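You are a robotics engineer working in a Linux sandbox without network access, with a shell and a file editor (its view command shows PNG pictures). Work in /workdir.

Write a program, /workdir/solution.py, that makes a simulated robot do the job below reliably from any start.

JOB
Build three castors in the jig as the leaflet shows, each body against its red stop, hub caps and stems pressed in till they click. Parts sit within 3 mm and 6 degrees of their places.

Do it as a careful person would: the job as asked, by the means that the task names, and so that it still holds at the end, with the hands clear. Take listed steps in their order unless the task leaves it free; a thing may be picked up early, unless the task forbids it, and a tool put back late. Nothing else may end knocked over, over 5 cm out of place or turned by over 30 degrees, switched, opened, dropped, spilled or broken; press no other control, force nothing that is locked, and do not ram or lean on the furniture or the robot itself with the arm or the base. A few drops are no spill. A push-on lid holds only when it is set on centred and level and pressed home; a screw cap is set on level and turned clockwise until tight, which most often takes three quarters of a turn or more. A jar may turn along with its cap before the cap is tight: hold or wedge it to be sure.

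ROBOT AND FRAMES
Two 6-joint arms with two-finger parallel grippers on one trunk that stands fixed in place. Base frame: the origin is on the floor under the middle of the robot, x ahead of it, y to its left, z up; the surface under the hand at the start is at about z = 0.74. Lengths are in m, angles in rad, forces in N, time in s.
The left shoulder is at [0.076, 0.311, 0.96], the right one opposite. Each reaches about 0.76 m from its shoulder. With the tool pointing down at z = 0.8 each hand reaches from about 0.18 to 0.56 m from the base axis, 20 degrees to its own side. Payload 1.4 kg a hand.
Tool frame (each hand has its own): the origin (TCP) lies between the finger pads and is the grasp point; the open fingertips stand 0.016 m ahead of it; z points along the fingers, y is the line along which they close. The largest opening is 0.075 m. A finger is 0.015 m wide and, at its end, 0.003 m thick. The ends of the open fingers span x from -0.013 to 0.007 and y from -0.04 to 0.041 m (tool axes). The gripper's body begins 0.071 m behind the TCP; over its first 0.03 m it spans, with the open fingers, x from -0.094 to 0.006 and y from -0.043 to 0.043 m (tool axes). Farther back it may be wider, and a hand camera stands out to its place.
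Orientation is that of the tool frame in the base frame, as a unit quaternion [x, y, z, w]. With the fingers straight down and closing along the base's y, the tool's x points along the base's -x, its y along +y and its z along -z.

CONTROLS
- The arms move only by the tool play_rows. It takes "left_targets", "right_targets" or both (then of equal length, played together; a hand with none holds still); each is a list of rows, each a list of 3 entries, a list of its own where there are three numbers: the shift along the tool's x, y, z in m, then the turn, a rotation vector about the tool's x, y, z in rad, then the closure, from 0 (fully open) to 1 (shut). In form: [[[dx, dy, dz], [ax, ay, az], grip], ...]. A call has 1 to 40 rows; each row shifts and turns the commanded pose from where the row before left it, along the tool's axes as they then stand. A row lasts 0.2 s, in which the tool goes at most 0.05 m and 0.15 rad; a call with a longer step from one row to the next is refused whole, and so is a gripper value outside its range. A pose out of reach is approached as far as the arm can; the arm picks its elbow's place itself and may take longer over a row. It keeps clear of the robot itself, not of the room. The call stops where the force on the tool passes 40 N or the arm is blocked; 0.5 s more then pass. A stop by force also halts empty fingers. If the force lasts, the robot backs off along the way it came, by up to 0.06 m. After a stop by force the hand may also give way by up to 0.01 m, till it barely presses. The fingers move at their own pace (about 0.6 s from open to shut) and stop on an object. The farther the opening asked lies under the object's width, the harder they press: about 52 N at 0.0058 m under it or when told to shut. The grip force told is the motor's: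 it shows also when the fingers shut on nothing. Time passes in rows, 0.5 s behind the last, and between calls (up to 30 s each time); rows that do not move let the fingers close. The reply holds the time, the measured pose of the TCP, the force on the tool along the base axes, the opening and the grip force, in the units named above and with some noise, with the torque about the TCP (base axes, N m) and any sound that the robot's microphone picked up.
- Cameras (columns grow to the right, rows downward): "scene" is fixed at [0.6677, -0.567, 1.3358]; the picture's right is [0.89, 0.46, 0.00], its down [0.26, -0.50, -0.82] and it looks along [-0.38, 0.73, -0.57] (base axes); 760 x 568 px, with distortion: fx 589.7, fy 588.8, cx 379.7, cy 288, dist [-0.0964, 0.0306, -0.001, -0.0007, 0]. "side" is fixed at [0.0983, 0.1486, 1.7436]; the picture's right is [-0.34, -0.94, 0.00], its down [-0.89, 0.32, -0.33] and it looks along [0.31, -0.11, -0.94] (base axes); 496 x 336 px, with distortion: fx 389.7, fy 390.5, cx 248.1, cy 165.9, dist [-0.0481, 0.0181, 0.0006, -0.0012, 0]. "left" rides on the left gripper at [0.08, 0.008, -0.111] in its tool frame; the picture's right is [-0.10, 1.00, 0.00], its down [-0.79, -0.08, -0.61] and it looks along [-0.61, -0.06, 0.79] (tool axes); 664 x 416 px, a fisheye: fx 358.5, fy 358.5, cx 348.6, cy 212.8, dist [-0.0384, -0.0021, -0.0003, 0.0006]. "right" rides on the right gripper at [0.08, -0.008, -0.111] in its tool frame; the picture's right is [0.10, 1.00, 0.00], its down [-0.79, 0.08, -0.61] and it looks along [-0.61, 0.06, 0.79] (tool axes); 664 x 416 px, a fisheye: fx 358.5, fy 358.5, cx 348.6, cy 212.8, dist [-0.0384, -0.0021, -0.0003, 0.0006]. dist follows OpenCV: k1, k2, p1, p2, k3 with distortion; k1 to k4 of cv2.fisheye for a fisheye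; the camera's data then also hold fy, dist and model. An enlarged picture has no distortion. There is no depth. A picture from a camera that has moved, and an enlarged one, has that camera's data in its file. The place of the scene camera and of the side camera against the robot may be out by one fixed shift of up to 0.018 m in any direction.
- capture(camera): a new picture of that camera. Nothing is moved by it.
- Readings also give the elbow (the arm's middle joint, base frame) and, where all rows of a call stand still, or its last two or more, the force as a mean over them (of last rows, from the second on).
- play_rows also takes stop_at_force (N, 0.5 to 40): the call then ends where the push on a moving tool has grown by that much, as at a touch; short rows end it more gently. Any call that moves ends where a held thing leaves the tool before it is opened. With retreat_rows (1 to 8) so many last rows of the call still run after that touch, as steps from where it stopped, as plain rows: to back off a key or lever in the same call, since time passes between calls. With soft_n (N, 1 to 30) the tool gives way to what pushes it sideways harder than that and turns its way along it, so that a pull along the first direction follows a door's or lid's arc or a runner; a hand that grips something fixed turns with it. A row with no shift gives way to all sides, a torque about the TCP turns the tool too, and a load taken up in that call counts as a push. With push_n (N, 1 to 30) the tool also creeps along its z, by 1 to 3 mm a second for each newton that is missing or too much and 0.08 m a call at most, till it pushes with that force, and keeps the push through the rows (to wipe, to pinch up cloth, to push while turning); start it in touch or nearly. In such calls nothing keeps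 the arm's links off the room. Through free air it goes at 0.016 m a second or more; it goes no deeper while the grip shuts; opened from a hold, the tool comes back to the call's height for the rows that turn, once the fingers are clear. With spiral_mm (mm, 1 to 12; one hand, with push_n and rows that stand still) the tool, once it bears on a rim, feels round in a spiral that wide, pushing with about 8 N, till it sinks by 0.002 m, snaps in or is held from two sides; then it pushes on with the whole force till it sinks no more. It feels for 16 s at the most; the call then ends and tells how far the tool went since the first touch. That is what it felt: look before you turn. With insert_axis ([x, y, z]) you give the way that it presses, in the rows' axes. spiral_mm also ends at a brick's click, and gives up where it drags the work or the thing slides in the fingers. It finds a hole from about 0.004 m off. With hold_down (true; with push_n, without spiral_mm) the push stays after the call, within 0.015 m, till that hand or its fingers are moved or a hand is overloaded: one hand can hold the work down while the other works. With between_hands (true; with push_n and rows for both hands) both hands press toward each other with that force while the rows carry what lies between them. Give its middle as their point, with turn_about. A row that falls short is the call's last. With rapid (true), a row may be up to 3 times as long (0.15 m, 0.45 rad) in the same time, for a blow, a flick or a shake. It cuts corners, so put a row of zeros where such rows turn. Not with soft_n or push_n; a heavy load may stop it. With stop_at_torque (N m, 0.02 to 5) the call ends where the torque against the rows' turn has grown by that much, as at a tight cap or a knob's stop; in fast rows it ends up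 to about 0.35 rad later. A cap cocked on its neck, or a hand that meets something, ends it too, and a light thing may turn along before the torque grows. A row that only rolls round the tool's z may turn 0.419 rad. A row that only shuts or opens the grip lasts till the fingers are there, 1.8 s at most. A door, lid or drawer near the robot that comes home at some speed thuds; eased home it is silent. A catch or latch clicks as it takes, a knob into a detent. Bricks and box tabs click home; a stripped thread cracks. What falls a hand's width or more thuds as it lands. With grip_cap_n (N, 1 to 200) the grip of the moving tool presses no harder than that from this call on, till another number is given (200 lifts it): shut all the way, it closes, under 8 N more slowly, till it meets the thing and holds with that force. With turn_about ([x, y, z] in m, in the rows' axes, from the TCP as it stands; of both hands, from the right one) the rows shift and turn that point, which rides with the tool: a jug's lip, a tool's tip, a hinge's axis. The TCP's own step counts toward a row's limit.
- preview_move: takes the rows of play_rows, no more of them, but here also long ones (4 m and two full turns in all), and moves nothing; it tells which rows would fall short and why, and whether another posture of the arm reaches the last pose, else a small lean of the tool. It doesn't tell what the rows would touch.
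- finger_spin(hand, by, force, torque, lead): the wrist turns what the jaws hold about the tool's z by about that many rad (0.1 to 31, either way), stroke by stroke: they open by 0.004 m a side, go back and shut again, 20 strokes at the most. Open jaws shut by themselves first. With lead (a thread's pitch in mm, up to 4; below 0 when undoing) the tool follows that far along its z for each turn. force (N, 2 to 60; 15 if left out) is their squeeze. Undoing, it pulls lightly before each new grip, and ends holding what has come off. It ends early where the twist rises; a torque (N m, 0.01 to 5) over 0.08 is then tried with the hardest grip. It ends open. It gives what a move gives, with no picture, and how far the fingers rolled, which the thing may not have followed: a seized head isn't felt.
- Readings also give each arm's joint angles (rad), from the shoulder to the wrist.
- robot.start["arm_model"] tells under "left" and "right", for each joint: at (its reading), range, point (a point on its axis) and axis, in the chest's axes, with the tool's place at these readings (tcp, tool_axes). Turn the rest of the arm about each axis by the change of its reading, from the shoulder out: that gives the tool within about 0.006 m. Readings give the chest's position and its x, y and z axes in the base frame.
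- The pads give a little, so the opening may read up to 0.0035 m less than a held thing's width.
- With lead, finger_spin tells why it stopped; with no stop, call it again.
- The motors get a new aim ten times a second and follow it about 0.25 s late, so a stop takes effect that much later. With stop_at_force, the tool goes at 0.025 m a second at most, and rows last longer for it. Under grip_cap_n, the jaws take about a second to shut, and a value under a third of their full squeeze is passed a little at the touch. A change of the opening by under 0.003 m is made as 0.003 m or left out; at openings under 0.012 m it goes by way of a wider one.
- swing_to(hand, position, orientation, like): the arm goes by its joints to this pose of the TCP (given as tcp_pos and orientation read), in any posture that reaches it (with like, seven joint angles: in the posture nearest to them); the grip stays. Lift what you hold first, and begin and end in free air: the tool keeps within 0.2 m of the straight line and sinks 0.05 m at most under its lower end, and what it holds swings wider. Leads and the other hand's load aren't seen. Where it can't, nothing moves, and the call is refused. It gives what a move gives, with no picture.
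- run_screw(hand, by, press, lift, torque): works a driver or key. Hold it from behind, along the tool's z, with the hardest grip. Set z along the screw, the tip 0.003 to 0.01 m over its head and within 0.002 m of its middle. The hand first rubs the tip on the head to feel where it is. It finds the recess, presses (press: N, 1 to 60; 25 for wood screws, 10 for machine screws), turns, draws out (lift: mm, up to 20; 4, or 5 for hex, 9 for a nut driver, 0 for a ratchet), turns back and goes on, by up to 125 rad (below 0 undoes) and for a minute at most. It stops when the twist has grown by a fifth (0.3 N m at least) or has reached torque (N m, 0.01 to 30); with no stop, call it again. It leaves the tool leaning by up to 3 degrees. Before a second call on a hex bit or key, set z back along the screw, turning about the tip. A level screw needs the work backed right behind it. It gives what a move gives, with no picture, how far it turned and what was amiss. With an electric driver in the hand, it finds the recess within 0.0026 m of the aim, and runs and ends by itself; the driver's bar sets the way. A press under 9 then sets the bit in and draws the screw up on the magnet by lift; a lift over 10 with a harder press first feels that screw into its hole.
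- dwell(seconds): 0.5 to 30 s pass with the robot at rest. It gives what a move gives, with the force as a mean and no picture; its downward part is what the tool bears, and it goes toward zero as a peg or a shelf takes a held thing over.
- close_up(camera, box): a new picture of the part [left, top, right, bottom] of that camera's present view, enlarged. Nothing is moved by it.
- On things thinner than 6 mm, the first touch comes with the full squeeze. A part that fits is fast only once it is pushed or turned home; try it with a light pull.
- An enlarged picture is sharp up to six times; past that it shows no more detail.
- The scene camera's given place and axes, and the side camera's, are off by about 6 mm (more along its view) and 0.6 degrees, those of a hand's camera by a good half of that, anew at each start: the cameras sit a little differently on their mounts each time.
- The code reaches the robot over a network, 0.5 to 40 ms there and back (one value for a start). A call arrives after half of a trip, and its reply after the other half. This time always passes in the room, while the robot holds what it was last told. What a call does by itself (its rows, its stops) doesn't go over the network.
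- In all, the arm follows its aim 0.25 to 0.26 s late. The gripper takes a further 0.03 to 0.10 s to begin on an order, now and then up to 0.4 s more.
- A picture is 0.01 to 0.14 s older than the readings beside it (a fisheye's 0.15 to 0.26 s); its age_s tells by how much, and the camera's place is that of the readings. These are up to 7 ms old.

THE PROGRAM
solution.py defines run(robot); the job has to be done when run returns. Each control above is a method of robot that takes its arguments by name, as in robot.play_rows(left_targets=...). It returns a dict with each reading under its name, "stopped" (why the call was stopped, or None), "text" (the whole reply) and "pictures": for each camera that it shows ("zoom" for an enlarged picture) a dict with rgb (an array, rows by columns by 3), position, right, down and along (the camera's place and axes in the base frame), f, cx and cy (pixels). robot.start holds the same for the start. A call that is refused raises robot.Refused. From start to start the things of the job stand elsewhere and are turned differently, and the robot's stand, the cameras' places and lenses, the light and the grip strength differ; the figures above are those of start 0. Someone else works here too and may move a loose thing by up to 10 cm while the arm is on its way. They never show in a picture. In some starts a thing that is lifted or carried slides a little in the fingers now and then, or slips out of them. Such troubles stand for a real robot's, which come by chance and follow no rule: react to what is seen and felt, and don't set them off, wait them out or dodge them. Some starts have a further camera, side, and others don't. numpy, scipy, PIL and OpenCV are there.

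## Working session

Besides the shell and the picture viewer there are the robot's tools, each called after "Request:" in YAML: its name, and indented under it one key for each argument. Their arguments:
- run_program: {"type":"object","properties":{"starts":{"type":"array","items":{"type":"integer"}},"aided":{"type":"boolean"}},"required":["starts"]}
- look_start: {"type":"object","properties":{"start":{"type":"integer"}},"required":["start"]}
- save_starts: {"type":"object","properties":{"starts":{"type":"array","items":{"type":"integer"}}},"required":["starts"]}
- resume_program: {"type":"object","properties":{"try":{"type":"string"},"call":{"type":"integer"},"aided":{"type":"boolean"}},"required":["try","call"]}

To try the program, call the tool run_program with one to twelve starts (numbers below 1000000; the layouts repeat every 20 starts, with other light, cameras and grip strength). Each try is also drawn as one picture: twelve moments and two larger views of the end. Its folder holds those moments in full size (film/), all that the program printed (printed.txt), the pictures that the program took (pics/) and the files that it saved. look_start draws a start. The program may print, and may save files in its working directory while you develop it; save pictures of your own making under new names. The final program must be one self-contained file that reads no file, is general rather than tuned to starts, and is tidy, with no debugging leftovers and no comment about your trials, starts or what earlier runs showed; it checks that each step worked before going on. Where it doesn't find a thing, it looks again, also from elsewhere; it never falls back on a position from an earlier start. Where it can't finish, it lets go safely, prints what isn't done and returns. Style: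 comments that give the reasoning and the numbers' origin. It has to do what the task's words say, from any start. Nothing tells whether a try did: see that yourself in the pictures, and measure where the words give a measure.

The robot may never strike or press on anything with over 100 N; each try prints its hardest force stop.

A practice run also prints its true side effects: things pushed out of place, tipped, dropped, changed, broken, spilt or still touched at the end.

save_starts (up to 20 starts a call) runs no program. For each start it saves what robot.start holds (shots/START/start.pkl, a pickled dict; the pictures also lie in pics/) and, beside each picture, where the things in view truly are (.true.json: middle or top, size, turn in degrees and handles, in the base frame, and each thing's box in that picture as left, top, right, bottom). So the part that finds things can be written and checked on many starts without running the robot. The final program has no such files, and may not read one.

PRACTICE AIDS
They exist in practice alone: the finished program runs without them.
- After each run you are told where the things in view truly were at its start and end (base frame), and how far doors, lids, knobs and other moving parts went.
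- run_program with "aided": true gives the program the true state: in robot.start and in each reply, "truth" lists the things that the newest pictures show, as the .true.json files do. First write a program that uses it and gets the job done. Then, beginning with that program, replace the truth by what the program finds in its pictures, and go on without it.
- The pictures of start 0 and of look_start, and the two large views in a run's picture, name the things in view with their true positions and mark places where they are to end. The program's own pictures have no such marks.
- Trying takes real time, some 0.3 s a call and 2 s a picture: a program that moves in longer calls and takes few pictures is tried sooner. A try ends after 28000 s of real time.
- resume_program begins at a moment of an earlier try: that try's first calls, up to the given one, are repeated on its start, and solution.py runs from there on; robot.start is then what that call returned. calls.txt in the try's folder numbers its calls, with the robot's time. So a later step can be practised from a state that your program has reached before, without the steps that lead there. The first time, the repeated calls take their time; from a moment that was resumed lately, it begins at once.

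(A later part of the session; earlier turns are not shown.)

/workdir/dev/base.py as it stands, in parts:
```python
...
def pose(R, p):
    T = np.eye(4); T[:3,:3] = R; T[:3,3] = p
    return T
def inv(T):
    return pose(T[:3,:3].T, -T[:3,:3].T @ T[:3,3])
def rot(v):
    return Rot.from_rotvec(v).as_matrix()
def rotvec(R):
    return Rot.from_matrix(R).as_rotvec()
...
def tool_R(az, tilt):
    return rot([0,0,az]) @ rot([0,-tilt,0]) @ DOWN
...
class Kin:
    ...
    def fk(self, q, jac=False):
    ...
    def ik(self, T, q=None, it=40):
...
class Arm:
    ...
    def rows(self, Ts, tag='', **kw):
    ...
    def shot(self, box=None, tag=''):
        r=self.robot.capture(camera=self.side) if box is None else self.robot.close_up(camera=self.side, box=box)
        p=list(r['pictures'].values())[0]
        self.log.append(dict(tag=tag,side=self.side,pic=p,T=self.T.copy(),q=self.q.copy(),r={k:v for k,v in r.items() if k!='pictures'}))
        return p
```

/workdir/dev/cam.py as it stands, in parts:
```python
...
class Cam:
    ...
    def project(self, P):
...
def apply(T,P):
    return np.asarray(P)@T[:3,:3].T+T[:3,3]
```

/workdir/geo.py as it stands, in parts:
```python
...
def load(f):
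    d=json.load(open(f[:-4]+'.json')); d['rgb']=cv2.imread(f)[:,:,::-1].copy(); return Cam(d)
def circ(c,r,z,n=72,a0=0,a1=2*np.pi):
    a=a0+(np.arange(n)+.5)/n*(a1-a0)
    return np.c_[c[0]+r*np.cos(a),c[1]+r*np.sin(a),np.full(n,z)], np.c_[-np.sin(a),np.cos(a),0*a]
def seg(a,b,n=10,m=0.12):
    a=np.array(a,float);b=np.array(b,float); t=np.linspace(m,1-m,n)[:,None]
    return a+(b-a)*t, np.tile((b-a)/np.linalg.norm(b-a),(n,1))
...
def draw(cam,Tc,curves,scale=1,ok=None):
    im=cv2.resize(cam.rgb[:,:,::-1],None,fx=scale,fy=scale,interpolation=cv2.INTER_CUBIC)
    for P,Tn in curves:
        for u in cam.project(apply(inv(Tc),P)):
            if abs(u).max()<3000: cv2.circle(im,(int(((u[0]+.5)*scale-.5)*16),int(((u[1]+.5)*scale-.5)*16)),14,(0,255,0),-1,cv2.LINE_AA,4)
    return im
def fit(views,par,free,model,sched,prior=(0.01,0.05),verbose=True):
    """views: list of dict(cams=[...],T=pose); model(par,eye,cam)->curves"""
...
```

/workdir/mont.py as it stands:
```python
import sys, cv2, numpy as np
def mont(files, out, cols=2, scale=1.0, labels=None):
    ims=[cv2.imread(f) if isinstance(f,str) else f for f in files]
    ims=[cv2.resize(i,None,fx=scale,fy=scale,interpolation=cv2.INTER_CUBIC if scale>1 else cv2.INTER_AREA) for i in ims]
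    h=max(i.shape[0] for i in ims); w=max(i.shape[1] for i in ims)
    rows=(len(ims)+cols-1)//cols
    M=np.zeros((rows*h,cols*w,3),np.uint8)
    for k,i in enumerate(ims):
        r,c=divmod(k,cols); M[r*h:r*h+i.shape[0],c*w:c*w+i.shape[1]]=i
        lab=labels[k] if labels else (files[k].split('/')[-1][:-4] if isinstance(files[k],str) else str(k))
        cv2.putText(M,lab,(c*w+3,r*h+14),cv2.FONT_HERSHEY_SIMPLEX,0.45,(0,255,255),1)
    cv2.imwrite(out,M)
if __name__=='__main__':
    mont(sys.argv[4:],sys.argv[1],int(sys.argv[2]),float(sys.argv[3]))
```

View /workdir/tmp/a.png

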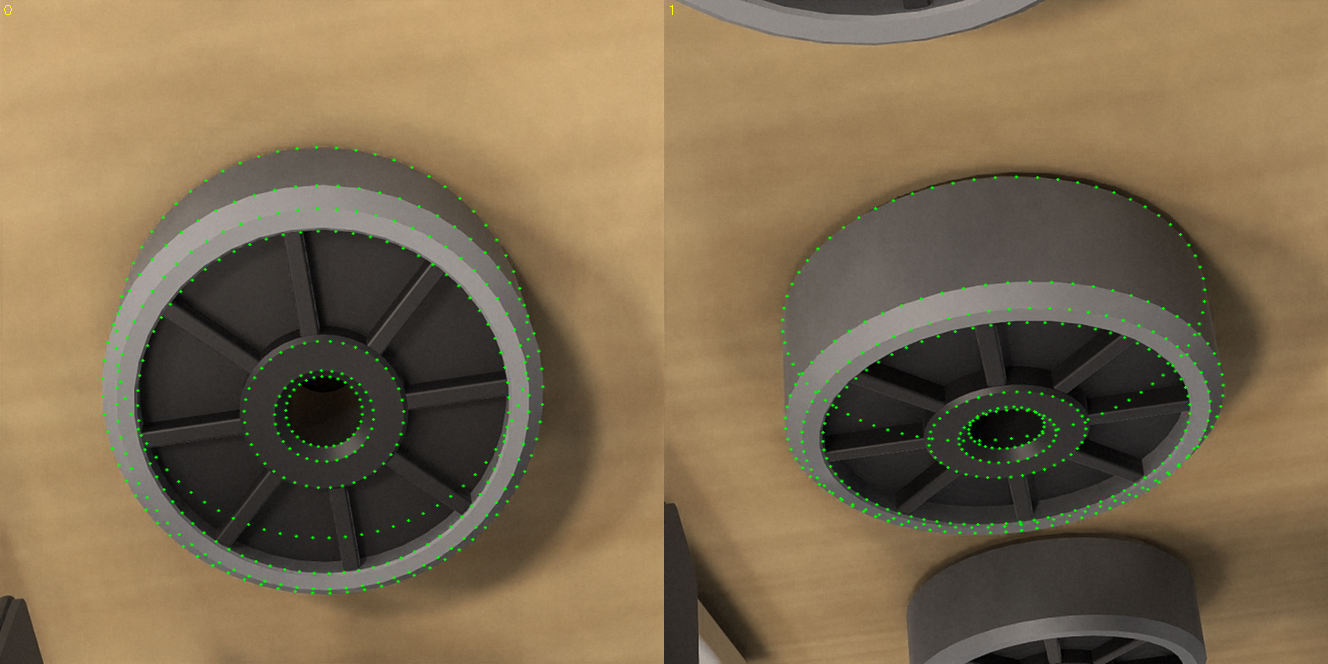

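```bash
cd /workdir; cat > g2.py <<'EOF'
exec(open('geo.py').read())
Z=0.749
def V(run,*ids):
    cams=[load(glob.glob(f'runs/{run}_start0/pics/%03d_*.png'%i)[0]) for i in ids]; return dict(cams=cams,T=cams[0].T.copy())
def blobs(mask,amin):
    n,l,st,c=cv2.connectedComponentsWithStats(mask.astype(np.uint8)); return [(c[i],st[i]) for i in range(1,n) if st[i,4]>amin]
WH=[(x,y) for x in (.35,.43,.51) for y in (.335,.415)]
def near(P,c,eye): return ((P[:,:2]-np.array(c))*(eye[:2]-P[:,:2])).sum(1)>0
def jig(p,eye,cam,fine=True):
    out=[]; zp=Z+p['tp']
    zoom=cam is not None and cam.model is None
    for k in (-1,0,1):
        c=(p['x0'],p['y0']+k*p['pitch'])
        P,T=circ(c,p['ro'],zp,48); out.append((P,T,near(P,c,eye)))
        P,T=circ(c,p['ro'],zp+p['hr'],48); out.append((P,T,~near(P,c,eye)|zoom))
        P,T=circ(c,p['rp'],zp,32); out.append((P,T,~near(P,c,eye)))
        if zoom and fine:
            out.append(circ(c,p['rt'],zp+p['hr'],48))
            P,T=circ(c,p['rw'],zp+p['hw'],48); out.append((P,T,~near(P,c,eye)))
            P,T=circ(c,p['rw'],zp+p['hf'],48); out.append((P,T,~near(P,c,eye)))
            out.append(circ(c,p['rp2'],zp+p['hf'],32))
        x0,x1,y0,y1=c[0]+p['sx0'],c[0]+p['sx1'],c[1]+p['sy0'],c[1]+p['sy1']; zt=zp+p['sh']
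        C=[(x0,y0),(x1,y0),(x1,y1),(x0,y1)]; N=[(0,-1),(1,0),(0,1),(-1,0)]
        f=[np.dot(N[i],eye[:2]-np.array(C[i]))>0 for i in range(4)]
        for i in range(4):
            P,T=seg([*C[i],zt],[*C[(i+1)%4],zt],5,.2); out.append((P,T,np.full(5,not f[i])))
            P,T=seg([*C[i],zp+.012],[*C[i],zt],8); out.append((P,T,np.full(8,f[i]!=f[i-1])))
    if not zoom:
        for c in WH: out.append(circ(c,.021,Z+.017,32))
    x0,x1,y0,y1=p['x0']+p['px0'],p['x0']+p['px1'],p['y0']+p['py0'],p['y0']+p['py1']
    C=[(x0,y0),(x1,y0),(x1,y1),(x0,y1)]
    for i in range(4): 
        P,T=seg([*C[i],zp],[*C[(i+1)%4],zp],20,.05); out.append((P,T,np.full(20,fine)))
    return out
par=dict(x0=.47,y0=.15,pitch=.09,tp=.006,ro=.030,hr=.011,rp=.0104,rt=.0275,rw=.0258,hw=.009,hf=.003,rp2=.0115,sx0=.004,sx1=.016,sy0=-.040,sy1=-.028,sh=.036,px0=-.045,px1=.045,py0=-.14,py1=.14)
vs=[V('005',13,14),V('005',16,17),V('004',11),V('004',13),V('004',35),V('004',2),V('004',9),V('005',21,22)]
# rough start from blobs
for it in range(2):
  obs=[]
  for v in vs:
    cam=v['cams'][0]; a=cam.rgb.astype(float)+8; o=[]
    bl=(np.log(a[...,2]/a[...,0])>.45)&(a[...,2]>70)
    n,l,st,cen=cv2.connectedComponentsWithStats((~bl).astype(np.uint8))
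    holes=[cen[i] for i in range(1,n) if 60<st[i,4]<3000 and a[l==i].mean()>110]
    dk=cv2.morphologyEx((a.max(2)<85).astype(np.uint8),cv2.MORPH_OPEN,np.ones((5,5)))
    wh=[c for c,s in blobs(dk,500) if s[4]<7000 and s[4]/(s[2]*s[3])>.7 and s[1]>0 and s[0]+s[2]<664]
    for k in (-1,0,1):
        u=cam.project(apply(inv(v['T']),[par['x0'],par['y0']+k*par['pitch'],Z+.007]))
        for h in holes:
            if np.linalg.norm(h-u)<35: o.append(('n',k,h))
    for c in WH:
        u=cam.project(apply(inv(v['T']),[*c,Z+.017]))
        for h in wh:
            if np.linalg.norm(h-u)<22: o.append(('w',c,h))
    obs.append(o)
  def f(x):
    r=[]
    for i,(v,o) in enumerate(zip(vs,obs)):
        T=v['T']@pose(rot(x[6+6*i:][:3]),x[3+6*i:][:3])
        for t,k,h in o:
            P=[x[0],x[1]+k*x[2],Z+.007] if t=='n' else [*k,Z+.017]
            r+=list(v['cams'][0].project(apply(inv(T),P))-h)
        r+=list(x[3+6*i:][:3]/.006)+list(x[6+6*i:][:3]/.03)
    return np.array(r)
  x=least_squares(f,np.r_[par['x0'],par['y0'],par['pitch'],np.zeros(6*len(vs))],loss='soft_l1').x
  print(x[:3],[len(o) for o in obs]); par.update(x0=x[0],y0=x[1],pitch=x[2])
  for i,v in enumerate(vs): v['T']=v['T']@pose(rot(x[6+6*i:][:3]),x[3+6*i:][:3])
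fit(vs,par,['x0','y0','pitch','tp','ro','hr','rp','sx0','sx1','sy0','sy1','sh'],lambda p,e,c:jig(p,e,c,False),[7,5,3,2])
print({k:round(float(v)*1000,2) for k,v in par.items()})
fit(vs,par,['px0','px1','py0','py1'],jig,[10,4])
fit(vs,par,list(par),jig,[2,1.5,1])
print({k:round(float(v)*1000,2) for k,v in par.items()})
pickle.dump((par,[v['T'] for v in vs]),open('tmp/jig.pkl','wb'))
ims=[]
for v in (vs[0],vs[1],vs[7]):
    ims.append(draw(v['cams'][1],v['T'],[(c[0][c[2]],None) if len(c)>2 else c for c in jig(par,v['T'][:3,3],v['cams'][1])]))
v=vs[3]; ims.append(draw(v['cams'][0],v['T'],[(c[0][c[2]],None) if len(c)>2 else c for c in jig(par,v['T'][:3,3],v['cams'][0])]))
mont(ims,'tmp/a.png',2,1)
for v in vs:
    E=inv(v['cams'][0].T)@v['T']; print(np.round((v['T'][:3,3]-v['cams'][0].T[:3,3])*1000,1), np.round(np.degrees(rotvec(v['T'][:3,:3]@v['cams'][0].T[:3,:3].T)),2))
EOF
time python3 g2.py
```

```text
[0.4729 0.1436 0.0914] [3, 2, 5, 4, 6, 7, 6, 0]
[0.4725 0.1433 0.0912] [3, 2, 5, 4, 6, 7, 6, 0]
7 3202 med 0.244
5 3170 med 0.215
3 3122 med 0.2
2 3071 med 0.185
{'x0': 470.26, 'y0': 145.01, 'pitch': 89.95, 'tp': 10.62, 'ro': 29.89, 'hr': 9.04, 'rp': 10.66, 'rt': 27.5, 'rw': 25.8, 'hw': 9.0, 'hf': 3.0, 'rp2': 11.5, 'sx0': 2.82, 'sx1': 14.08, 'sy0': -38.8, 'sy1': -27.27, 'sh': 35.14, 'px0': -45.0, 'px1': 45.0, 'py0': -140.0, 'py1': 140.0}
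10 4277 med 0.347
4 4159 med 0.253
2 3978 med 0.209
1.5 3965 med 0.203
1 3917 med 0.201
{'x0': 470.41, 'y0': 144.82, 'pitch': 90.14, 'tp': 10.19, 'ro': 29.92, 'hr': 9.27, 'rp': 10.73, 'rt': 27.41, 'rw': 25.53, 'hw': 8.42, 'hf': 2.9, 'rp2': 11.57, 'sx0': 2.85, 'sx1': 14.06, 'sy0': -38.91, 'sy1': -27.33, 'sh': 35.41, 'px0': -50.26, 'px1': 48.71, 'py0': -143.44, 'py1': 134.36}
[-3.3 -1.5  0.2] [ 2.46 -0.22 -2.4 ]
[-3.9  1.4 -1.8] [ 3.04 -0.2  -0.95]
[-3.3 -0.   0.4] [ 2.42 -0.37 -2.27]
[-3.6 -0.6  0.4] [ 2.37 -0.36 -2.42]
[-4.1  0.8 -1. ] [ 2.66 -0.55 -2.07]
[-2.7  1.3  2.2] [ 1.88  0.35 -2.44]
[-2.3  1.5  1.5] [ 1.86  0.22 -2.42]
[ 8.  -2.9 17.6] [ 4.01  2.58 -0.7 ]
real	1m8.797s
user	1m20.359s
sys	0m0.140s
```

View /workdir/tmp/a.png

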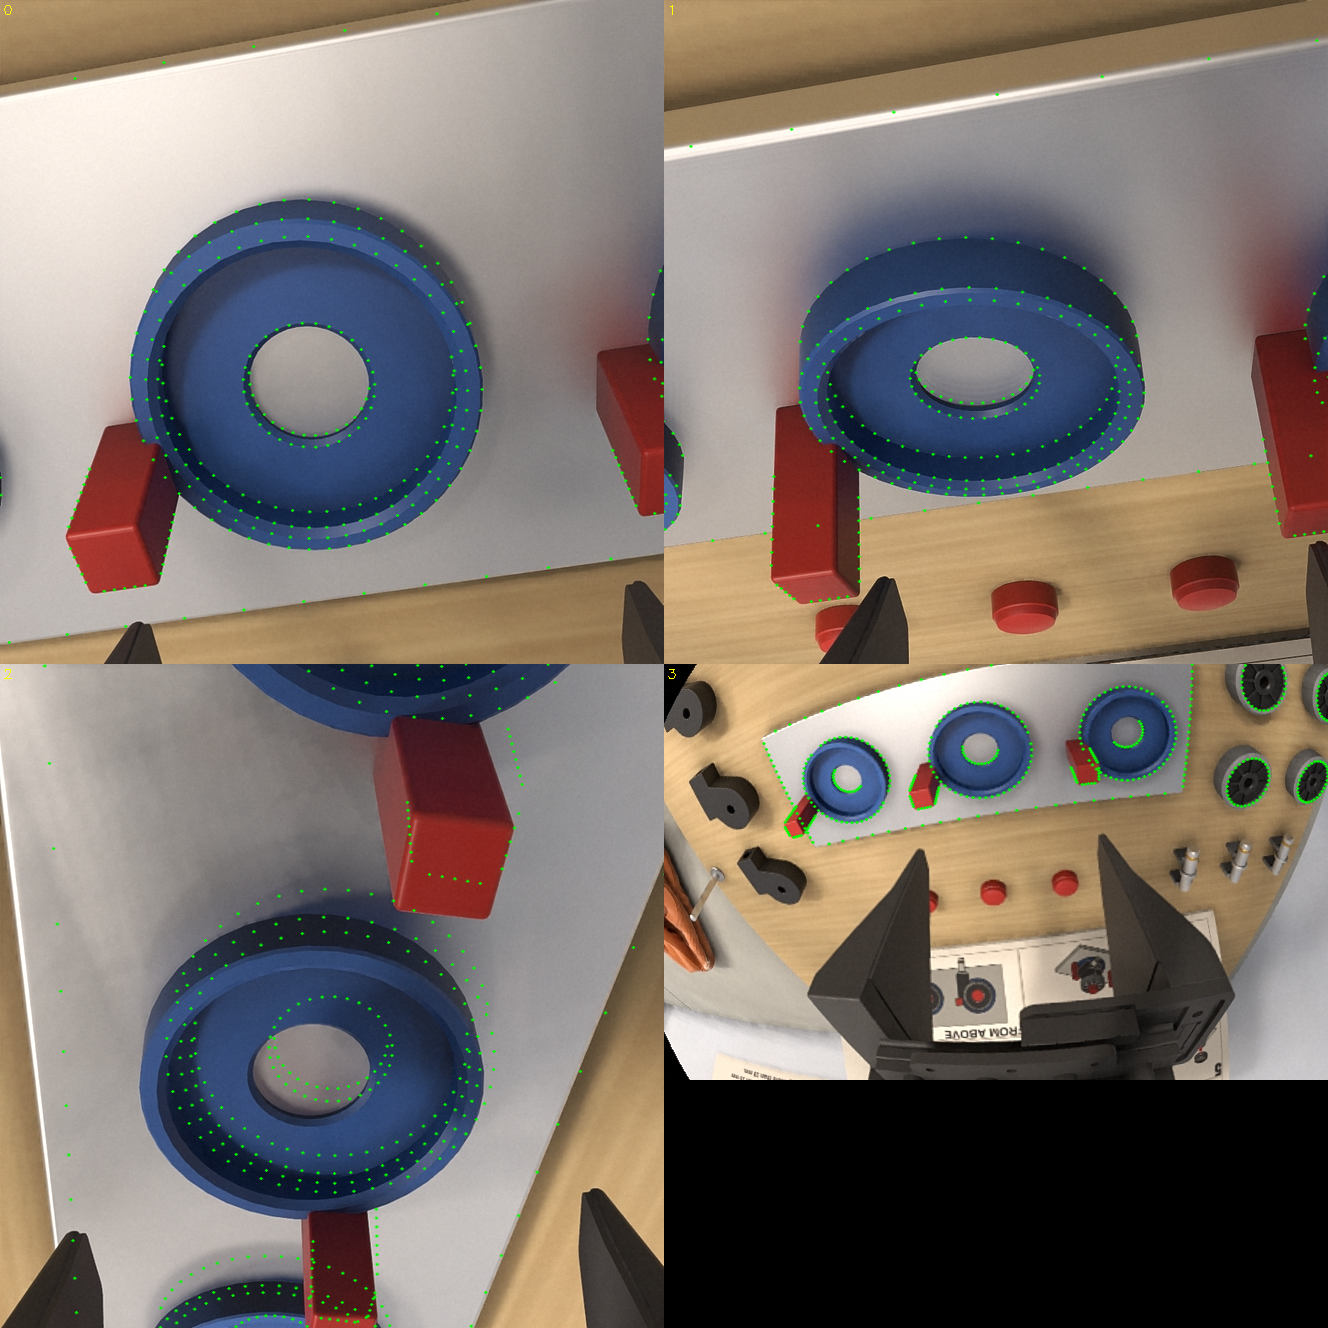

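```bash
cd /workdir; cat > g3.py <<'EOF'
src=open('g2.py').read().split("par=dict(")[0]; exec(src)
par,Ts=pickle.load(open('tmp/jig.pkl','rb'))
def pre(v):
    T=v['T']; v['T']=pose(rot(np.radians([2.5,-.3,-2.2]))@T[:3,:3],T[:3,3]+[-.0035,0,0]); return v
def blobinit(v,pts,uv):
    cam=v['cams'][-1]
    def f(x): 
        T=v['T']@pose(rot(x[3:]),x[:3]); return np.r_[(cam.project(apply(inv(T),pts))-uv).ravel(),x[:3]/0.003,x[3:]/0.02]
    x=least_squares(f,np.zeros(6)).x; v['T']=v['T']@pose(rot(x[3:]),x[:3])
import sys
what=sys.argv[1]
def show(vs,model,par,sc=1):
    mont([draw(v['cams'][-1],v['T'],[(c[0][c[2]],None) if len(c)>2 else c for c in model(par,v['T'][:3,3],v['cams'][-1])]) for v in vs],f'tmp/{what}.png',2,sc)
    print({k:round(float(v)*1000,2) for k,v in par.items()})
if what=='jig':
    vs=[V('005',13,14),V('005',16,17),V('004',11),V('004',13),V('004',35),V('004',2),V('004',9),V('005',21,22)]
    for v,T in zip(vs[:7],Ts): v['T']=T
    v=pre(vs[7]); blobinit(v,np.array([[.4704,.1448,.760],[.4704+.0085,.2349-.033,.7945]]),np.array([[311,1069-664],[452,868-664]]))
    fit([v],par,[],lambda p,e,c:jig(p,e,c,False),[6,4,2])
    fit(vs,par,list(par),jig,[1.5,1]); show([vs[7],vs[0]],jig,par)
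if what=='body':
    def body(p,eye,cam):
        c=np.array([p['bx'],p['by']]); zt=Z+.018; out=[]
        x0,x1,y0,y1=c[0]+p['x0'],c[0]+p['x1'],c[1]+p['y0'],c[1]+p['y1']
        def tang(q,sg):
            d=q-c; a=np.arctan2(d[1],d[0])+sg*np.arccos(p['r']/np.linalg.norm(d)); return a,c+p['r']*np.array([np.cos(a),np.sin(a)])
        A=np.array([c[0]+p['ax'],y1]); B=np.array([x1,c[1]+p['b_y']])
        aA,tA=tang(A,-1); aB,tB=tang(B,1); aA%=2*np.pi
        poly=[tA,A,(x0,y1),(x0,y0),(x1,y0),B,tB]
        out.append(circ(c,p['r'],zt,50,aB,aA))
        P,T=circ(c,p['r'],Z,50,aB,aA); out.append((P,T,near(P,c,eye)))
        for a,b in zip(poly[:-1],poly[1:]):
            a=np.array(a);b=np.array(b); out.append(seg([*a,zt],[*b,zt],12,.2))
            n=np.array([(b-a)[1],-(b-a)[0]]); P,T=seg([*a,Z],[*b,Z],12,.2); out.append((P,T,np.full(12,n@(eye[:2]-a)>0)))
        P,T=circ(c,p['rb'],zt,30); out.append((P,T,near(P,c,eye)))
        a=np.linspace(0,2*np.pi,30,endpoint=False)
        out.append((np.c_[x0+0*a,c[1]+p['sy']+p['rs']*np.cos(a),Z+p['sz']+p['rs']*np.sin(a)],np.c_[0*a,-np.sin(a),np.cos(a)]))
        return out
    vs=[pre(V('005',47)),pre(V('005',53))]
    p=dict(bx=.459,by=-.056,r=.021,x0=-.039,x1=.002,y0=-.033,y1=-.013,ax=-.0215,b_y=-.0225,rb=.0045,sy=-.023,sz=.009,rs=.0055)
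    zt=Z+.018
    pts=np.array([[.459,-.056,zt],[.42,-.089,zt],[.42,-.069,zt],[.461,-.089,zt],[.42,-.079,Z+.009]])
    blobinit(vs[0],pts,(np.array([[269,1266],[58,1134],[162,1116],[130,1296],[112,1099]])-[0,930])/.7)
    blobinit(vs[1],pts,(np.array([[767,1261],[520,1178],[606,1132],[651,1320],[567,1131]])-[465,930])/.7)
    fit(vs,p,['r','x1','y1','ax','b_y','rb','sy','rs'],body,[6,4,3])
    def tie(p,e,c):
        q=dict(p); q['x0']=q['r']-.060; q['y0']=q['r']-.054; return body(q,e,c)
    fit(vs,p,['r','x1','y1','ax','b_y','rb','sy','rs','sz'],tie,[3,2,1.5,1]); show(vs,tie,p)
    fit(vs,p,['r','x0','y0','x1','y1','ax','b_y','rb','sy','rs','sz'],body,[1.5,1]);print({k:round(float(v)*1000,2) for k,v in p.items()})
EOF
python3 g3.py jig; python3 g3.py body; python3 mont.py tmp/a.png 1 1 tmp/body.png
```

```text
6 384 med 0.55
4 380 med 0.522
2 374 med 0.454
1.5 4188 med 0.218
1 4173 med 0.215
{'x0': 470.38, 'y0': 144.88, 'pitch': 90.1, 'tp': 10.25, 'ro': 29.94, 'hr': 9.2, 'rp': 10.73, 'rt': 27.24, 'rw': 25.51, 'hw': 8.28, 'hf': 2.79, 'rp2': 11.55, 'sx0': 2.63, 'sx1': 14.16, 'sy0': -38.84, 'sy1': -27.38, 'sh': 35.31, 'px0': -50.27, 'px1': 48.65, 'py0': -143.25, 'py1': 134.29}
6 454 med 0.552
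4 462 med 0.457
3 462 med 0.42
3 394 med 0.361
2 408 med 0.353
1.5 400 med 0.317
1 387 med 0.273
{'bx': 459.0, 'by': -56.0, 'r': 19.56, 'x0': -39.0, 'x1': 2.16, 'y0': -33.0, 'y1': -12.93, 'ax': -25.54, 'b_y': -22.13, 'rb': 4.36, 'sy': -25.54, 'sz': 7.19, 'rs': 4.74}
1.5 411 med 0.198
1 386 med 0.182
{'bx': 459.0, 'by': -56.0, 'r': 20.45, 'x0': -41.09, 'x1': 2.03, 'y0': -49.31, 'y1': -12.55, 'ax': -26.62, 'b_y': -22.68, 'rb': 4.57, 'sy': -24.82, 'sz': 8.31, 'rs': 5.07}
```

View /workdir/tmp/a.png

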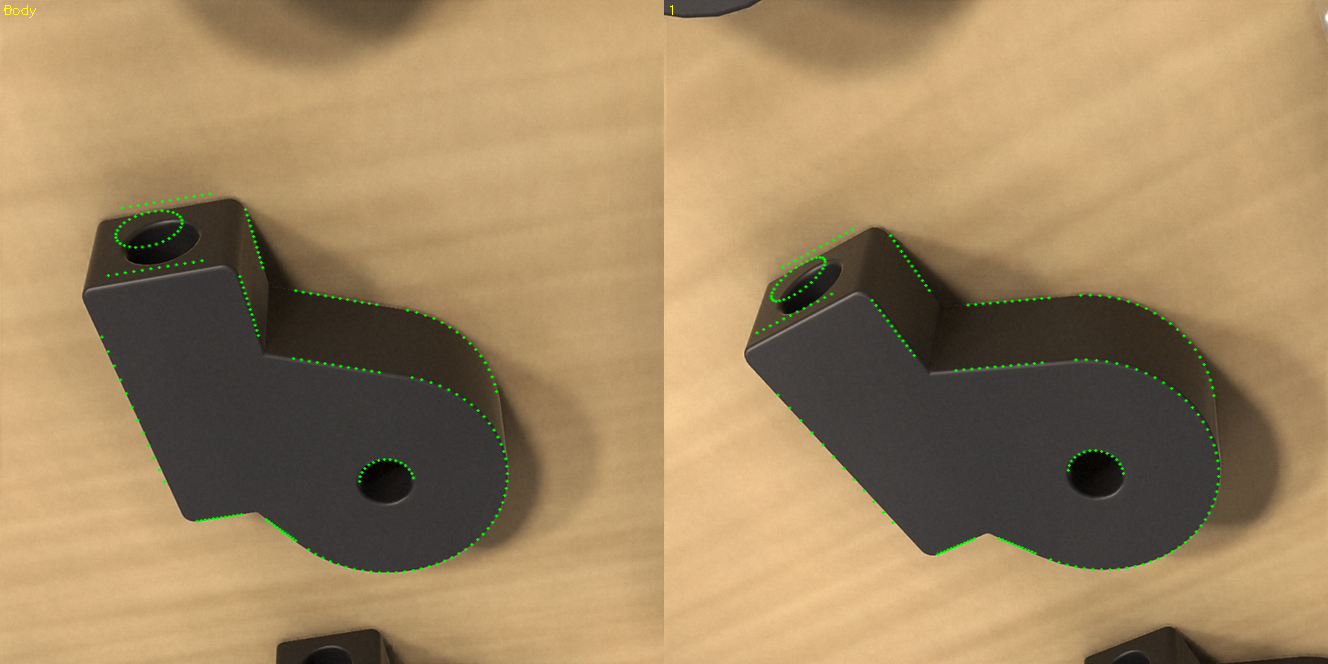

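```bash
cd /workdir; python3 - <<'EOF'
s=open('g3.py').read()
a=s.index("    zt=Z+.018\n    pts"); 
s=s[:a]+'''    zt=Z+.018
    U=[np.array([(82,294),(235,266),(264,353),(187,523),(259,513),(386,481),(162,242),(242,197),(100,220)]),np.array([(743,353),(867,291),(930,373),(931,558),(988,534),(1096,474),(812,287),(879,225),(770,281)])-[664,0]]
    keys=['x0','x1','y0','y1','ax','b_y','sy']
    def f(x):
        q=dict(zip(keys,x)); P=np.array([(q['x0'],q['y0'],.018),(q['x0'],q['y1'],.018),(q['ax'],q['y1'],.018),(q['x1'],q['y0'],.018),(q['x1'],q['b_y'],.018),(0,0,.018),(q['x0'],q['sy'],.009),(q['x0'],q['y1'],0),(q['x0'],q['y0'],0)])+[p['bx'],p['by'],Z]
        r=[]
        for i,v in enumerate(vs):
            T=v['T']@pose(rot(x[10+6*i:][:3]),x[7+6*i:][:3]); r+=list((v['cams'][0].project(apply(inv(T),P))-U[i]).ravel())+list(x[10+6*i:][:3]/.02)
        return np.array(r)
    r=least_squares(f,np.r_[[p[k] for k in keys],np.zeros(12)]); x=r.x; print(x[:7]*1000,np.abs(r.fun).max()); p.update(zip(keys,x))
    for i,v in enumerate(vs): v['T']=v['T']@pose(rot(x[10+6*i:][:3]),x[7+6*i:][:3])
    p['r']=.020
    fit(vs,p,['r','x0','y0','x1','y1','ax','b_y','rb','sy','rs','sz'],body,[5,3,2,1.5,1]); show(vs,body,p,.8)
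def lathe(prof,eye,o,axis,circles):
    axis=np.array(axis,float); e1=np.cross(axis,[0,1,0]); e1/=np.linalg.norm(e1); e2=np.cross(axis,e1); B=np.column_stack([e1,e2,axis])
    e=B.T@(eye-o); out=[]
    for (r,z,side) in circles:
        P,T=circ((0,0),r,z,40); nr=near(P,(0,0),e); out.append((P@B.T+o,T@B.T,nr if side=='n' else ~nr if side=='f' else np.ones(40,bool)))
    for (r,z0,z1) in prof:
        for sg in (-1,1):
            a=np.arctan2(e[1],e[0])+sg*np.arccos(r/np.hypot(*e[:2])); P,T=seg([r*np.cos(a),r*np.sin(a),z0],[r*np.cos(a),r*np.sin(a),z1],10); out.append((P@B.T+o,T@B.T))
    return out
if what=='stem':
    def stem(p,eye,cam):
        return lathe([(p['r1'],p['ch'],p['b0']),(p['r1'],p['b1'],p['c0']-.003),(p['r2'],p['c1']+.003,.045)],eye,np.array([.569,.351,.766]),[1,0,0],
          [(p['r1']-p['ch'],0,'n'),(p['r1'],p['ch'],'n'),(p['rb'],p['b0'],'n'),(p['rb'],p['b1'],'n'),(p['rc'],p['c0'],'n'),(p['rc'],p['c1'],'n'),(p['r2'],p['e'],'n')])
    p=dict(r1=.0055,ch=.001,b0=.005,b1=.0075,rb=.0057,rc=.008,c0=.024,c1=.026,r2=.005,e=.045)
    vs=[pre(V('005',34)),pre(V('005',41))]; vs[1]['T'][1,3]+=.055
    blobinit(vs[0],np.array([[.569,.351,.766],[.594,.351,.766],[.614,.351,.766]]),(np.array([[1146,612],[1171,748],[1188,836]])-[930,465])/.7)
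    blobinit(vs[1],np.array([[.569,.351,.766],[.594,.351,.766],[.615,.351,.766]]),(np.array([[1470,712],[1610,735],[1721,758]])-[1395,465])/.7)
    fit(vs,p,['r1','b0','b1','c0','c1','r2'],stem,[4,3,2]); fit(vs,p,['r1','b0','b1','c0','c1','r2','ch','rb'],stem,[1.5,1]); show(vs,stem,p,.8)
if what=='cap':
    def cap(p,eye,cam):
        return lathe([(.011,.0005,p['z1']),(p['r2'],p['z1']+.002,p['z2'])],eye,np.array([.6,.19,Z]),[0,0,1],[(.011,.0003,'n'),(.011,p['z1'],'n'),(p['r2'],p['z2'],'a')])
    p=dict(z1=.008,r2=.0097,z2=.0113)
    vs=[pre(V('005',28))]; blobinit(vs[0],np.array([[.6,.19,.7605]]),(np.array([[713,784]])-[465,465])/.7)
    fit(vs,p,[],cap,[8,5,3]); fit(vs,p,list(p),cap,[2,1.5,1]); show(vs,cap,p,.8)
'''
open('g3.py','w').write(s)
EOF
python3 g3.py body | tail -2; python3 g3.py stem | tail -2; python3 g3.py cap | tail -2; python3 mont.py tmp/a.png 2 0.85 tmp/body.png tmp/cap.png tmp/stem.png
```

```text
1 463 med 0.168
{'bx': 459.0, 'by': -56.0, 'r': 20.26, 'x0': -40.76, 'x1': 1.98, 'y0': -34.76, 'y1': -12.48, 'ax': -26.43, 'b_y': -22.57, 'rb': 4.53, 'sy': -23.44, 'sz': 9.35, 'rs': 5.31}
1 389 med 0.127
{'r1': 5.56, 'ch': 1.03, 'b0': 5.07, 'b1': 8.15, 'rb': 5.55, 'rc': 8.0, 'c0': 23.8, 'c1': 25.88, 'r2': 5.04, 'e': 45.0}
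1 127 med 0.412
{'z1': 8.18, 'r2': 9.85, 'z2': 11.46}
```

View /workdir/tmp/a.png

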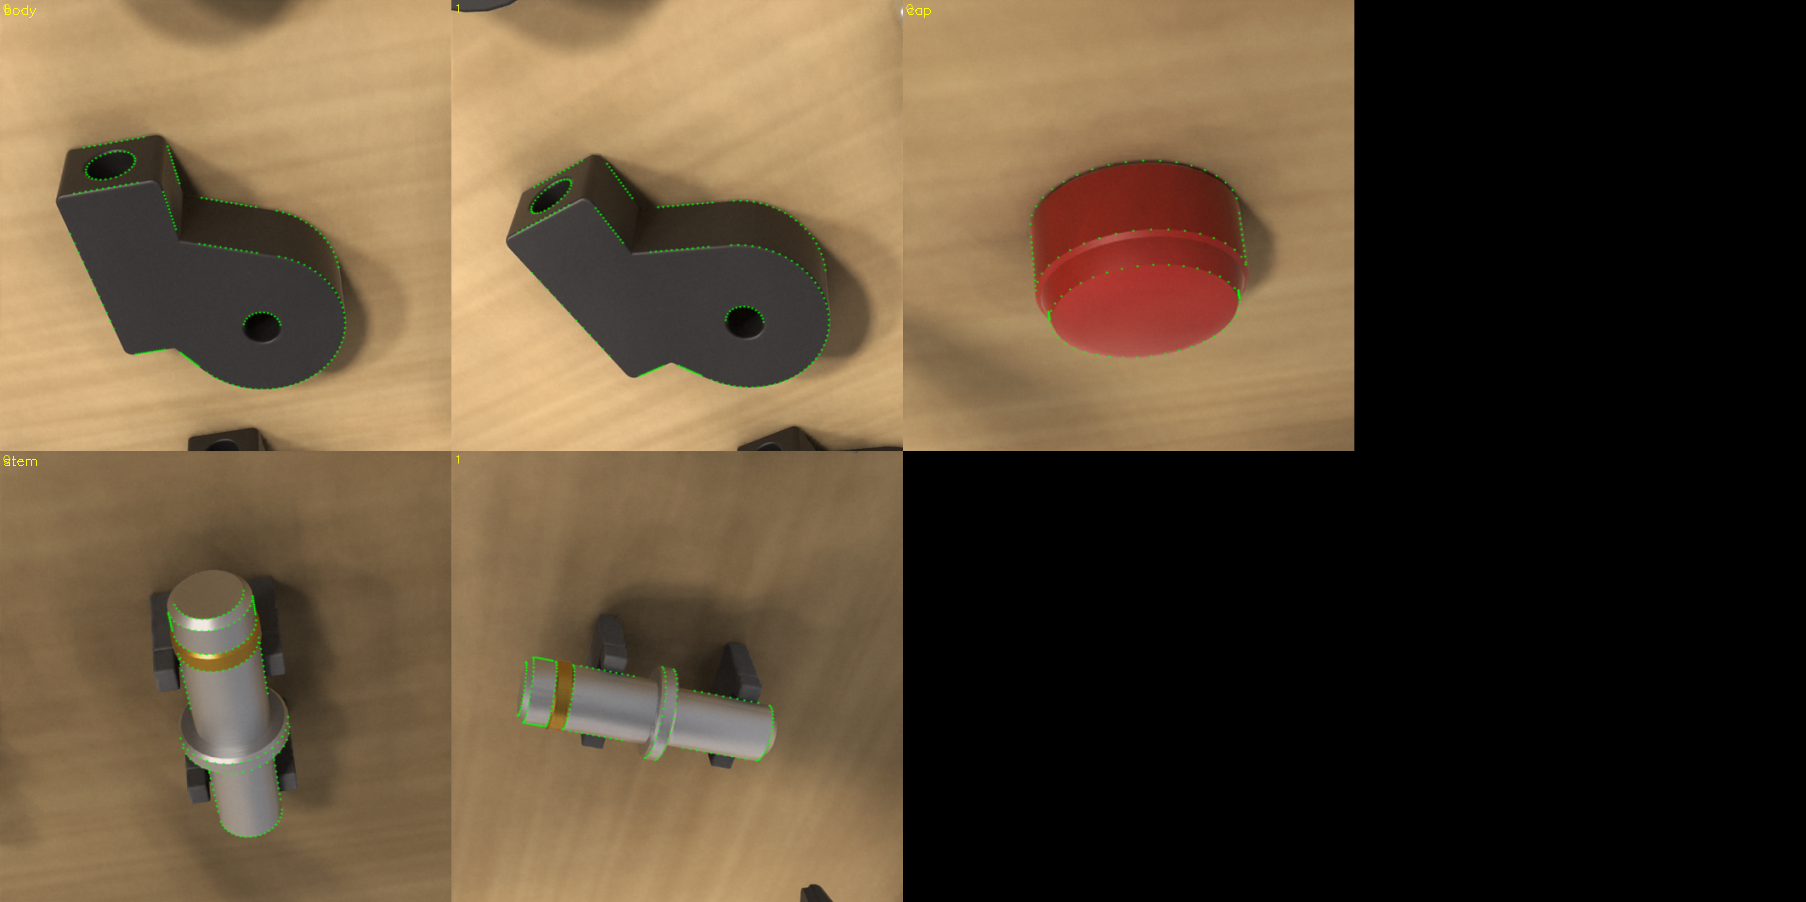

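```bash
cd /workdir; cat > dev/e4.py <<'EOF'
def run(robot):
    log=[]
    rng=np.random.default_rng(1)
    caps=[t for t in robot.start['truth'] if t['name']=='hub cap']
    yaw=np.radians(caps[0]['yaw']+90); Rj=rot([0,0,yaw])
    cap=max((np.array(t['centre']) for t in caps),key=lambda c:c@Rj[:,1])
    Tj=pose(Rj,cap-Rj@[0.13,0.045,0.006]); log.append(dict(tag='jig',Tj=Tj,start={k:v for k,v in robot.start.items() if k!='pictures'}))
    L=Arm(robot,'left',log); R=Arm(robot,'right',log)
    def goto(A,T,tag):
        q0,_=A.kin.ik(A.cmd,A.q); q1,ok=A.kin.ik(T,q0)
        n=int(np.abs(q1-q0).max()/0.05)+2
        s=(1-np.cos(np.linspace(0,np.pi,int(n*1.3)+1)[1:]))/2
        A.rows([A.kin.fk(q0+(q1-q0)*k) for k in s]+[T]*2,tag=tag)
    def sample(A,lo,hi,tilt,azr):
        while True:
            p=apply(Tj,rng.uniform(lo,hi)); b=A.kin.pt[0]
            az=np.arctan2(p[1]-b[1],p[0]-b[0])+rng.uniform(*azr)
            T=pose(tool_R(az,rng.uniform(*tilt)),p)
            q,ok=A.kin.ik(T,A.q)
            if ok and (q>A.kin.lim[:,0]+.15).all() and (q<A.kin.lim[:,1]-.15).all(): return T
    goto(R,pose(tool_R(-0.3,0),[0.33,-0.38,1.0]),'park')
    for k in range(30):
        T=sample(L,[-0.03,-0.1,0.10],[0.06,0.1,0.17],(-0.2,0.55),(-1.1,1.1))
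        goto(L,T,'far'); L.shot(tag='far')
    T=pose(Rj@tool_R(-0.3,0.25),apply(Tj,[0.03,0,0.10])); goto(L,T,'far'); q0,_=L.kin.ik(T,L.q)
    for j in range(6):
        for s in (1,-1):
            q=q0.copy(); q[j]+=0.06*s; goto(L,L.kin.fk(q),'away'); goto(L,T,'back'); L.shot(tag=f'b{j}{s}')
    goto(L,pose(tool_R(0.5,0),[0.28,0.55,1.0]),'park')
    for k in range(12):
        T=sample(R,[-0.12,-0.2,0.11],[0.0,-0.05,0.18],(0,0.55),(-0.8,0.8))
        goto(R,T,'far'); R.shot(tag='far')
    pickle.dump(log,open('log.pkl','wb'))
    print([ (l['tag'],l['r']['stopped']) for l in log[1:] if l['r']['stopped']])
EOF
cat dev/base.py dev/cam.py dev/e4.py > solution.py
```

```text
(no output)
```

Request:
run_program:
  starts: [0,5,14]
  aided: true

```text
start 0: the program ran to its end; ended at 271 s after 128 calls; force stops 0; side effects: none; picture: runs/006_start0/film.png
truly, at the start (base frame, m): castor axle middle [0.306, 0.005, 0.78], turned -144.0 degrees; castor wheel middle [0.35, 0.415, 0.757], turned -90.0 degrees; castor wheel middle [0.35, 0.335, 0.757], turned -90.0 degrees; castor body middle [0.36, -0.062, 0.758], turned -90.0 degrees; castor axle middle [0.307, -0.147, 0.78], turned -175.0 degrees; castor wheel middle [0.43, 0.415, 0.757], turned -90.0 degrees; castor wheel middle [0.43, 0.335, 0.757], turned -90.0 degrees; castor body middle [0.45, -0.062, 0.758], turned -90.0 degrees; castor axle middle [0.528, -0.153, 0.78], turned -54.0 degrees; castor wheel middle [0.51, 0.415, 0.757], turned -90.0 degrees; castor wheel middle [0.51, 0.335, 0.757], turned -90.0 degrees; castor body middle [0.54, -0.062, 0.758], turned -90.0 degrees; hub cap middle [0.6, 0.19, 0.755], turned -90.0 degrees; castor stem middle [0.592, 0.406, 0.766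], turned -90.0 degrees; hub cap middle [0.6, 0.13, 0.755], turned -90.0 degrees; castor stem middle [0.592, 0.351, 0.766], turned -90.0 degrees
truly, at the end (base frame, m): castor axle middle [0.306, 0.005, 0.78], turned -144.0 degrees; castor wheel middle [0.35, 0.415, 0.757], turned -90.0 degrees; castor wheel middle [0.35, 0.335, 0.757], turned -90.0 degrees; castor body middle [0.36, -0.062, 0.758], turned -90.0 degrees; castor axle middle [0.307, -0.147, 0.78], turned -175.0 degrees; castor wheel middle [0.43, 0.415, 0.757], turned -90.0 degrees; castor wheel middle [0.43, 0.335, 0.757], turned -90.0 degrees; castor body middle [0.45, -0.062, 0.758], turned -90.0 degrees; castor axle middle [0.528, -0.153, 0.78], turned -54.0 degrees; castor wheel middle [0.51, 0.415, 0.757], turned -90.0 degrees; castor wheel middle [0.51, 0.335, 0.757], turned -90.0 degrees; castor body middle [0.54, -0.062, 0.758], turned -90.0 degrees; hub cap middle [0.6, 0.19, 0.755], turned -90.0 degrees; castor stem middle [0.592, 0.406, 0.766], turned -90.0 degrees; hub cap middle [0.6, 0.13, 0.755], turned -90.0 degrees; castor stem middle [0.592, 0.351, 0.766], turned -90.0 degrees
[]

start 5: the program ran to its end; ended at 275 s after 127 calls; force stops 0; side effects: none; picture: runs/006_start5/film.png
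truly, at the start (base frame, m): castor axle middle [0.343, -0.105, 0.747], turned 178.0 degrees; castor wheel middle [0.314, 0.521, 0.757], turned -90.0 degrees; castor wheel middle [0.314, 0.406, 0.757], turned 48.0 degrees; castor body middle [0.324, 0.044, 0.758], turned -90.0 degrees; castor axle middle [0.301, -0.047, 0.78], turned -47.0 degrees; castor wheel middle [0.394, 0.521, 0.757], turned -90.0 degrees; castor wheel middle [0.394, 0.441, 0.757], turned -90.0 degrees; castor body middle [0.414, 0.044, 0.758], turned -90.0 degrees; castor axle middle [0.28, 0.105, 0.78], turned -95.0 degrees; castor wheel middle [0.474, 0.521, 0.757], turned -90.0 degrees; castor wheel middle [0.627, 0.541, 0.757], turned -19.0 degrees; castor body middle [0.504, 0.044, 0.758], turned -90.0 degrees; hub cap middle [0.564, 0.296, 0.755], turned -90.0 degrees; castor stem middle [0.556, 0.512, 0.766], turned -90.0 degrees; hub cap middle [0.564, 0.236, 0.755], turned -90.0 degrees; castor stem middle [0.556, 0.457, 0.766], turned -90.0 degrees
truly, at the end (base frame, m): castor axle middle [0.343, -0.105, 0.747], turned 178.0 degrees; castor wheel middle [0.314, 0.521, 0.757], turned -90.0 degrees; castor wheel middle [0.314, 0.406, 0.757], turned 48.0 degrees; castor body middle [0.324, 0.044, 0.758], turned -90.0 degrees; castor axle middle [0.301, -0.047, 0.78], turned -47.0 degrees; castor wheel middle [0.394, 0.521, 0.757], turned -90.0 degrees; castor wheel middle [0.394, 0.441, 0.757], turned -90.0 degrees; castor body middle [0.414, 0.044, 0.758], turned -90.0 degrees; castor axle middle [0.28, 0.105, 0.78], turned -95.0 degrees; castor wheel middle [0.474, 0.521, 0.757], turned -90.0 degrees; castor wheel middle [0.627, 0.541, 0.757], turned -19.0 degrees; castor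 body middle [0.504, 0.044, 0.758], turned -90.0 degrees; hub cap middle [0.564, 0.296, 0.755], turned -90.0 degrees; castor stem middle [0.556, 0.512, 0.766], turned -90.0 degrees; hub cap middle [0.564, 0.236, 0.755], turned -90.0 degrees; castor stem middle [0.556, 0.457, 0.766], turned -90.0 degrees
[]

start 14: the program ran to its end; ended at 259 s after 124 calls; force stops 0; side effects: none; picture: runs/006_start14/film.png
truly, at the start (base frame, m): castor axle middle [0.708, 0.016, 0.78], turned 8.0 degrees; castor wheel middle [0.362, 0.496, 0.757], turned 10.0 degrees; castor wheel middle [0.21, 0.184, 0.757], turned -45.0 degrees; castor body middle [0.498, -0.089, 0.758], turned -45.0 degrees; castor axle middle [0.362, -0.033, 0.78], turned 124.0 degrees; castor wheel middle [0.21, 0.297, 0.757], turned -45.0 degrees; castor wheel middle [0.267, 0.241, 0.757], turned -45.0 degrees; castor body middle [0.562, -0.026, 0.758], turned -45.0 degrees; castor axle middle [0.513, -0.181, 0.78], turned -17.0 degrees; castor wheel middle [0.267, 0.354, 0.757], turned -45.0 degrees; castor wheel middle [0.324, 0.297, 0.757], turned -45.0 degrees; castor body middle [0.626, 0.038, 0.758], turned -45.0 degrees; hub cap middle [0.49, 0.258, 0.755], turned -45.0 degrees; castor stem middle [0.332, 0.405, 0.766], turned -45.0 degrees; hub cap middle [0.532, 0.216, 0.755], turned -45.0 degrees; castor stem middle [0.371, 0.366, 0.766], turned -45.0 degrees
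truly, at the end (base frame, m): castor axle middle [0.708, 0.016, 0.78], turned 8.0 degrees; castor wheel middle [0.362, 0.496, 0.757], turned 10.0 degrees; castor wheel middle [0.21, 0.184, 0.757], turned -45.0 degrees; castor body middle [0.498, -0.089, 0.758], turned -45.0 degrees; castor axle middle [0.362, -0.033, 0.78], turned 124.0 degrees; castor wheel middle [0.21, 0.297, 0.757], turned -45.0 degrees; castor wheel middle [0.267, 0.241, 0.757], turned -45.0 degrees; castor body middle [0.562, -0.026, 0.758], turned -45.0 degrees; castor axle middle [0.513, -0.181, 0.78], turned -17.0 degrees; castor wheel middle [0.267, 0.354, 0.757], turned -45.0 degrees; castor wheel middle [0.324, 0.297, 0.757], turned -45.0 degrees; castor body middle [0.626, 0.038, 0.758], turned -45.0 degrees; hub cap middle [0.49, 0.258, 0.755], turned -45.0 degrees; castor stem middle [0.332, 0.405, 0.766], turned -45.0 degrees; hub cap middle [0.532, 0.216, 0.755], turned -45.0 degrees; castor stem middle [0.371, 0.366, 0.766], turned -45.0 degrees
[]
```

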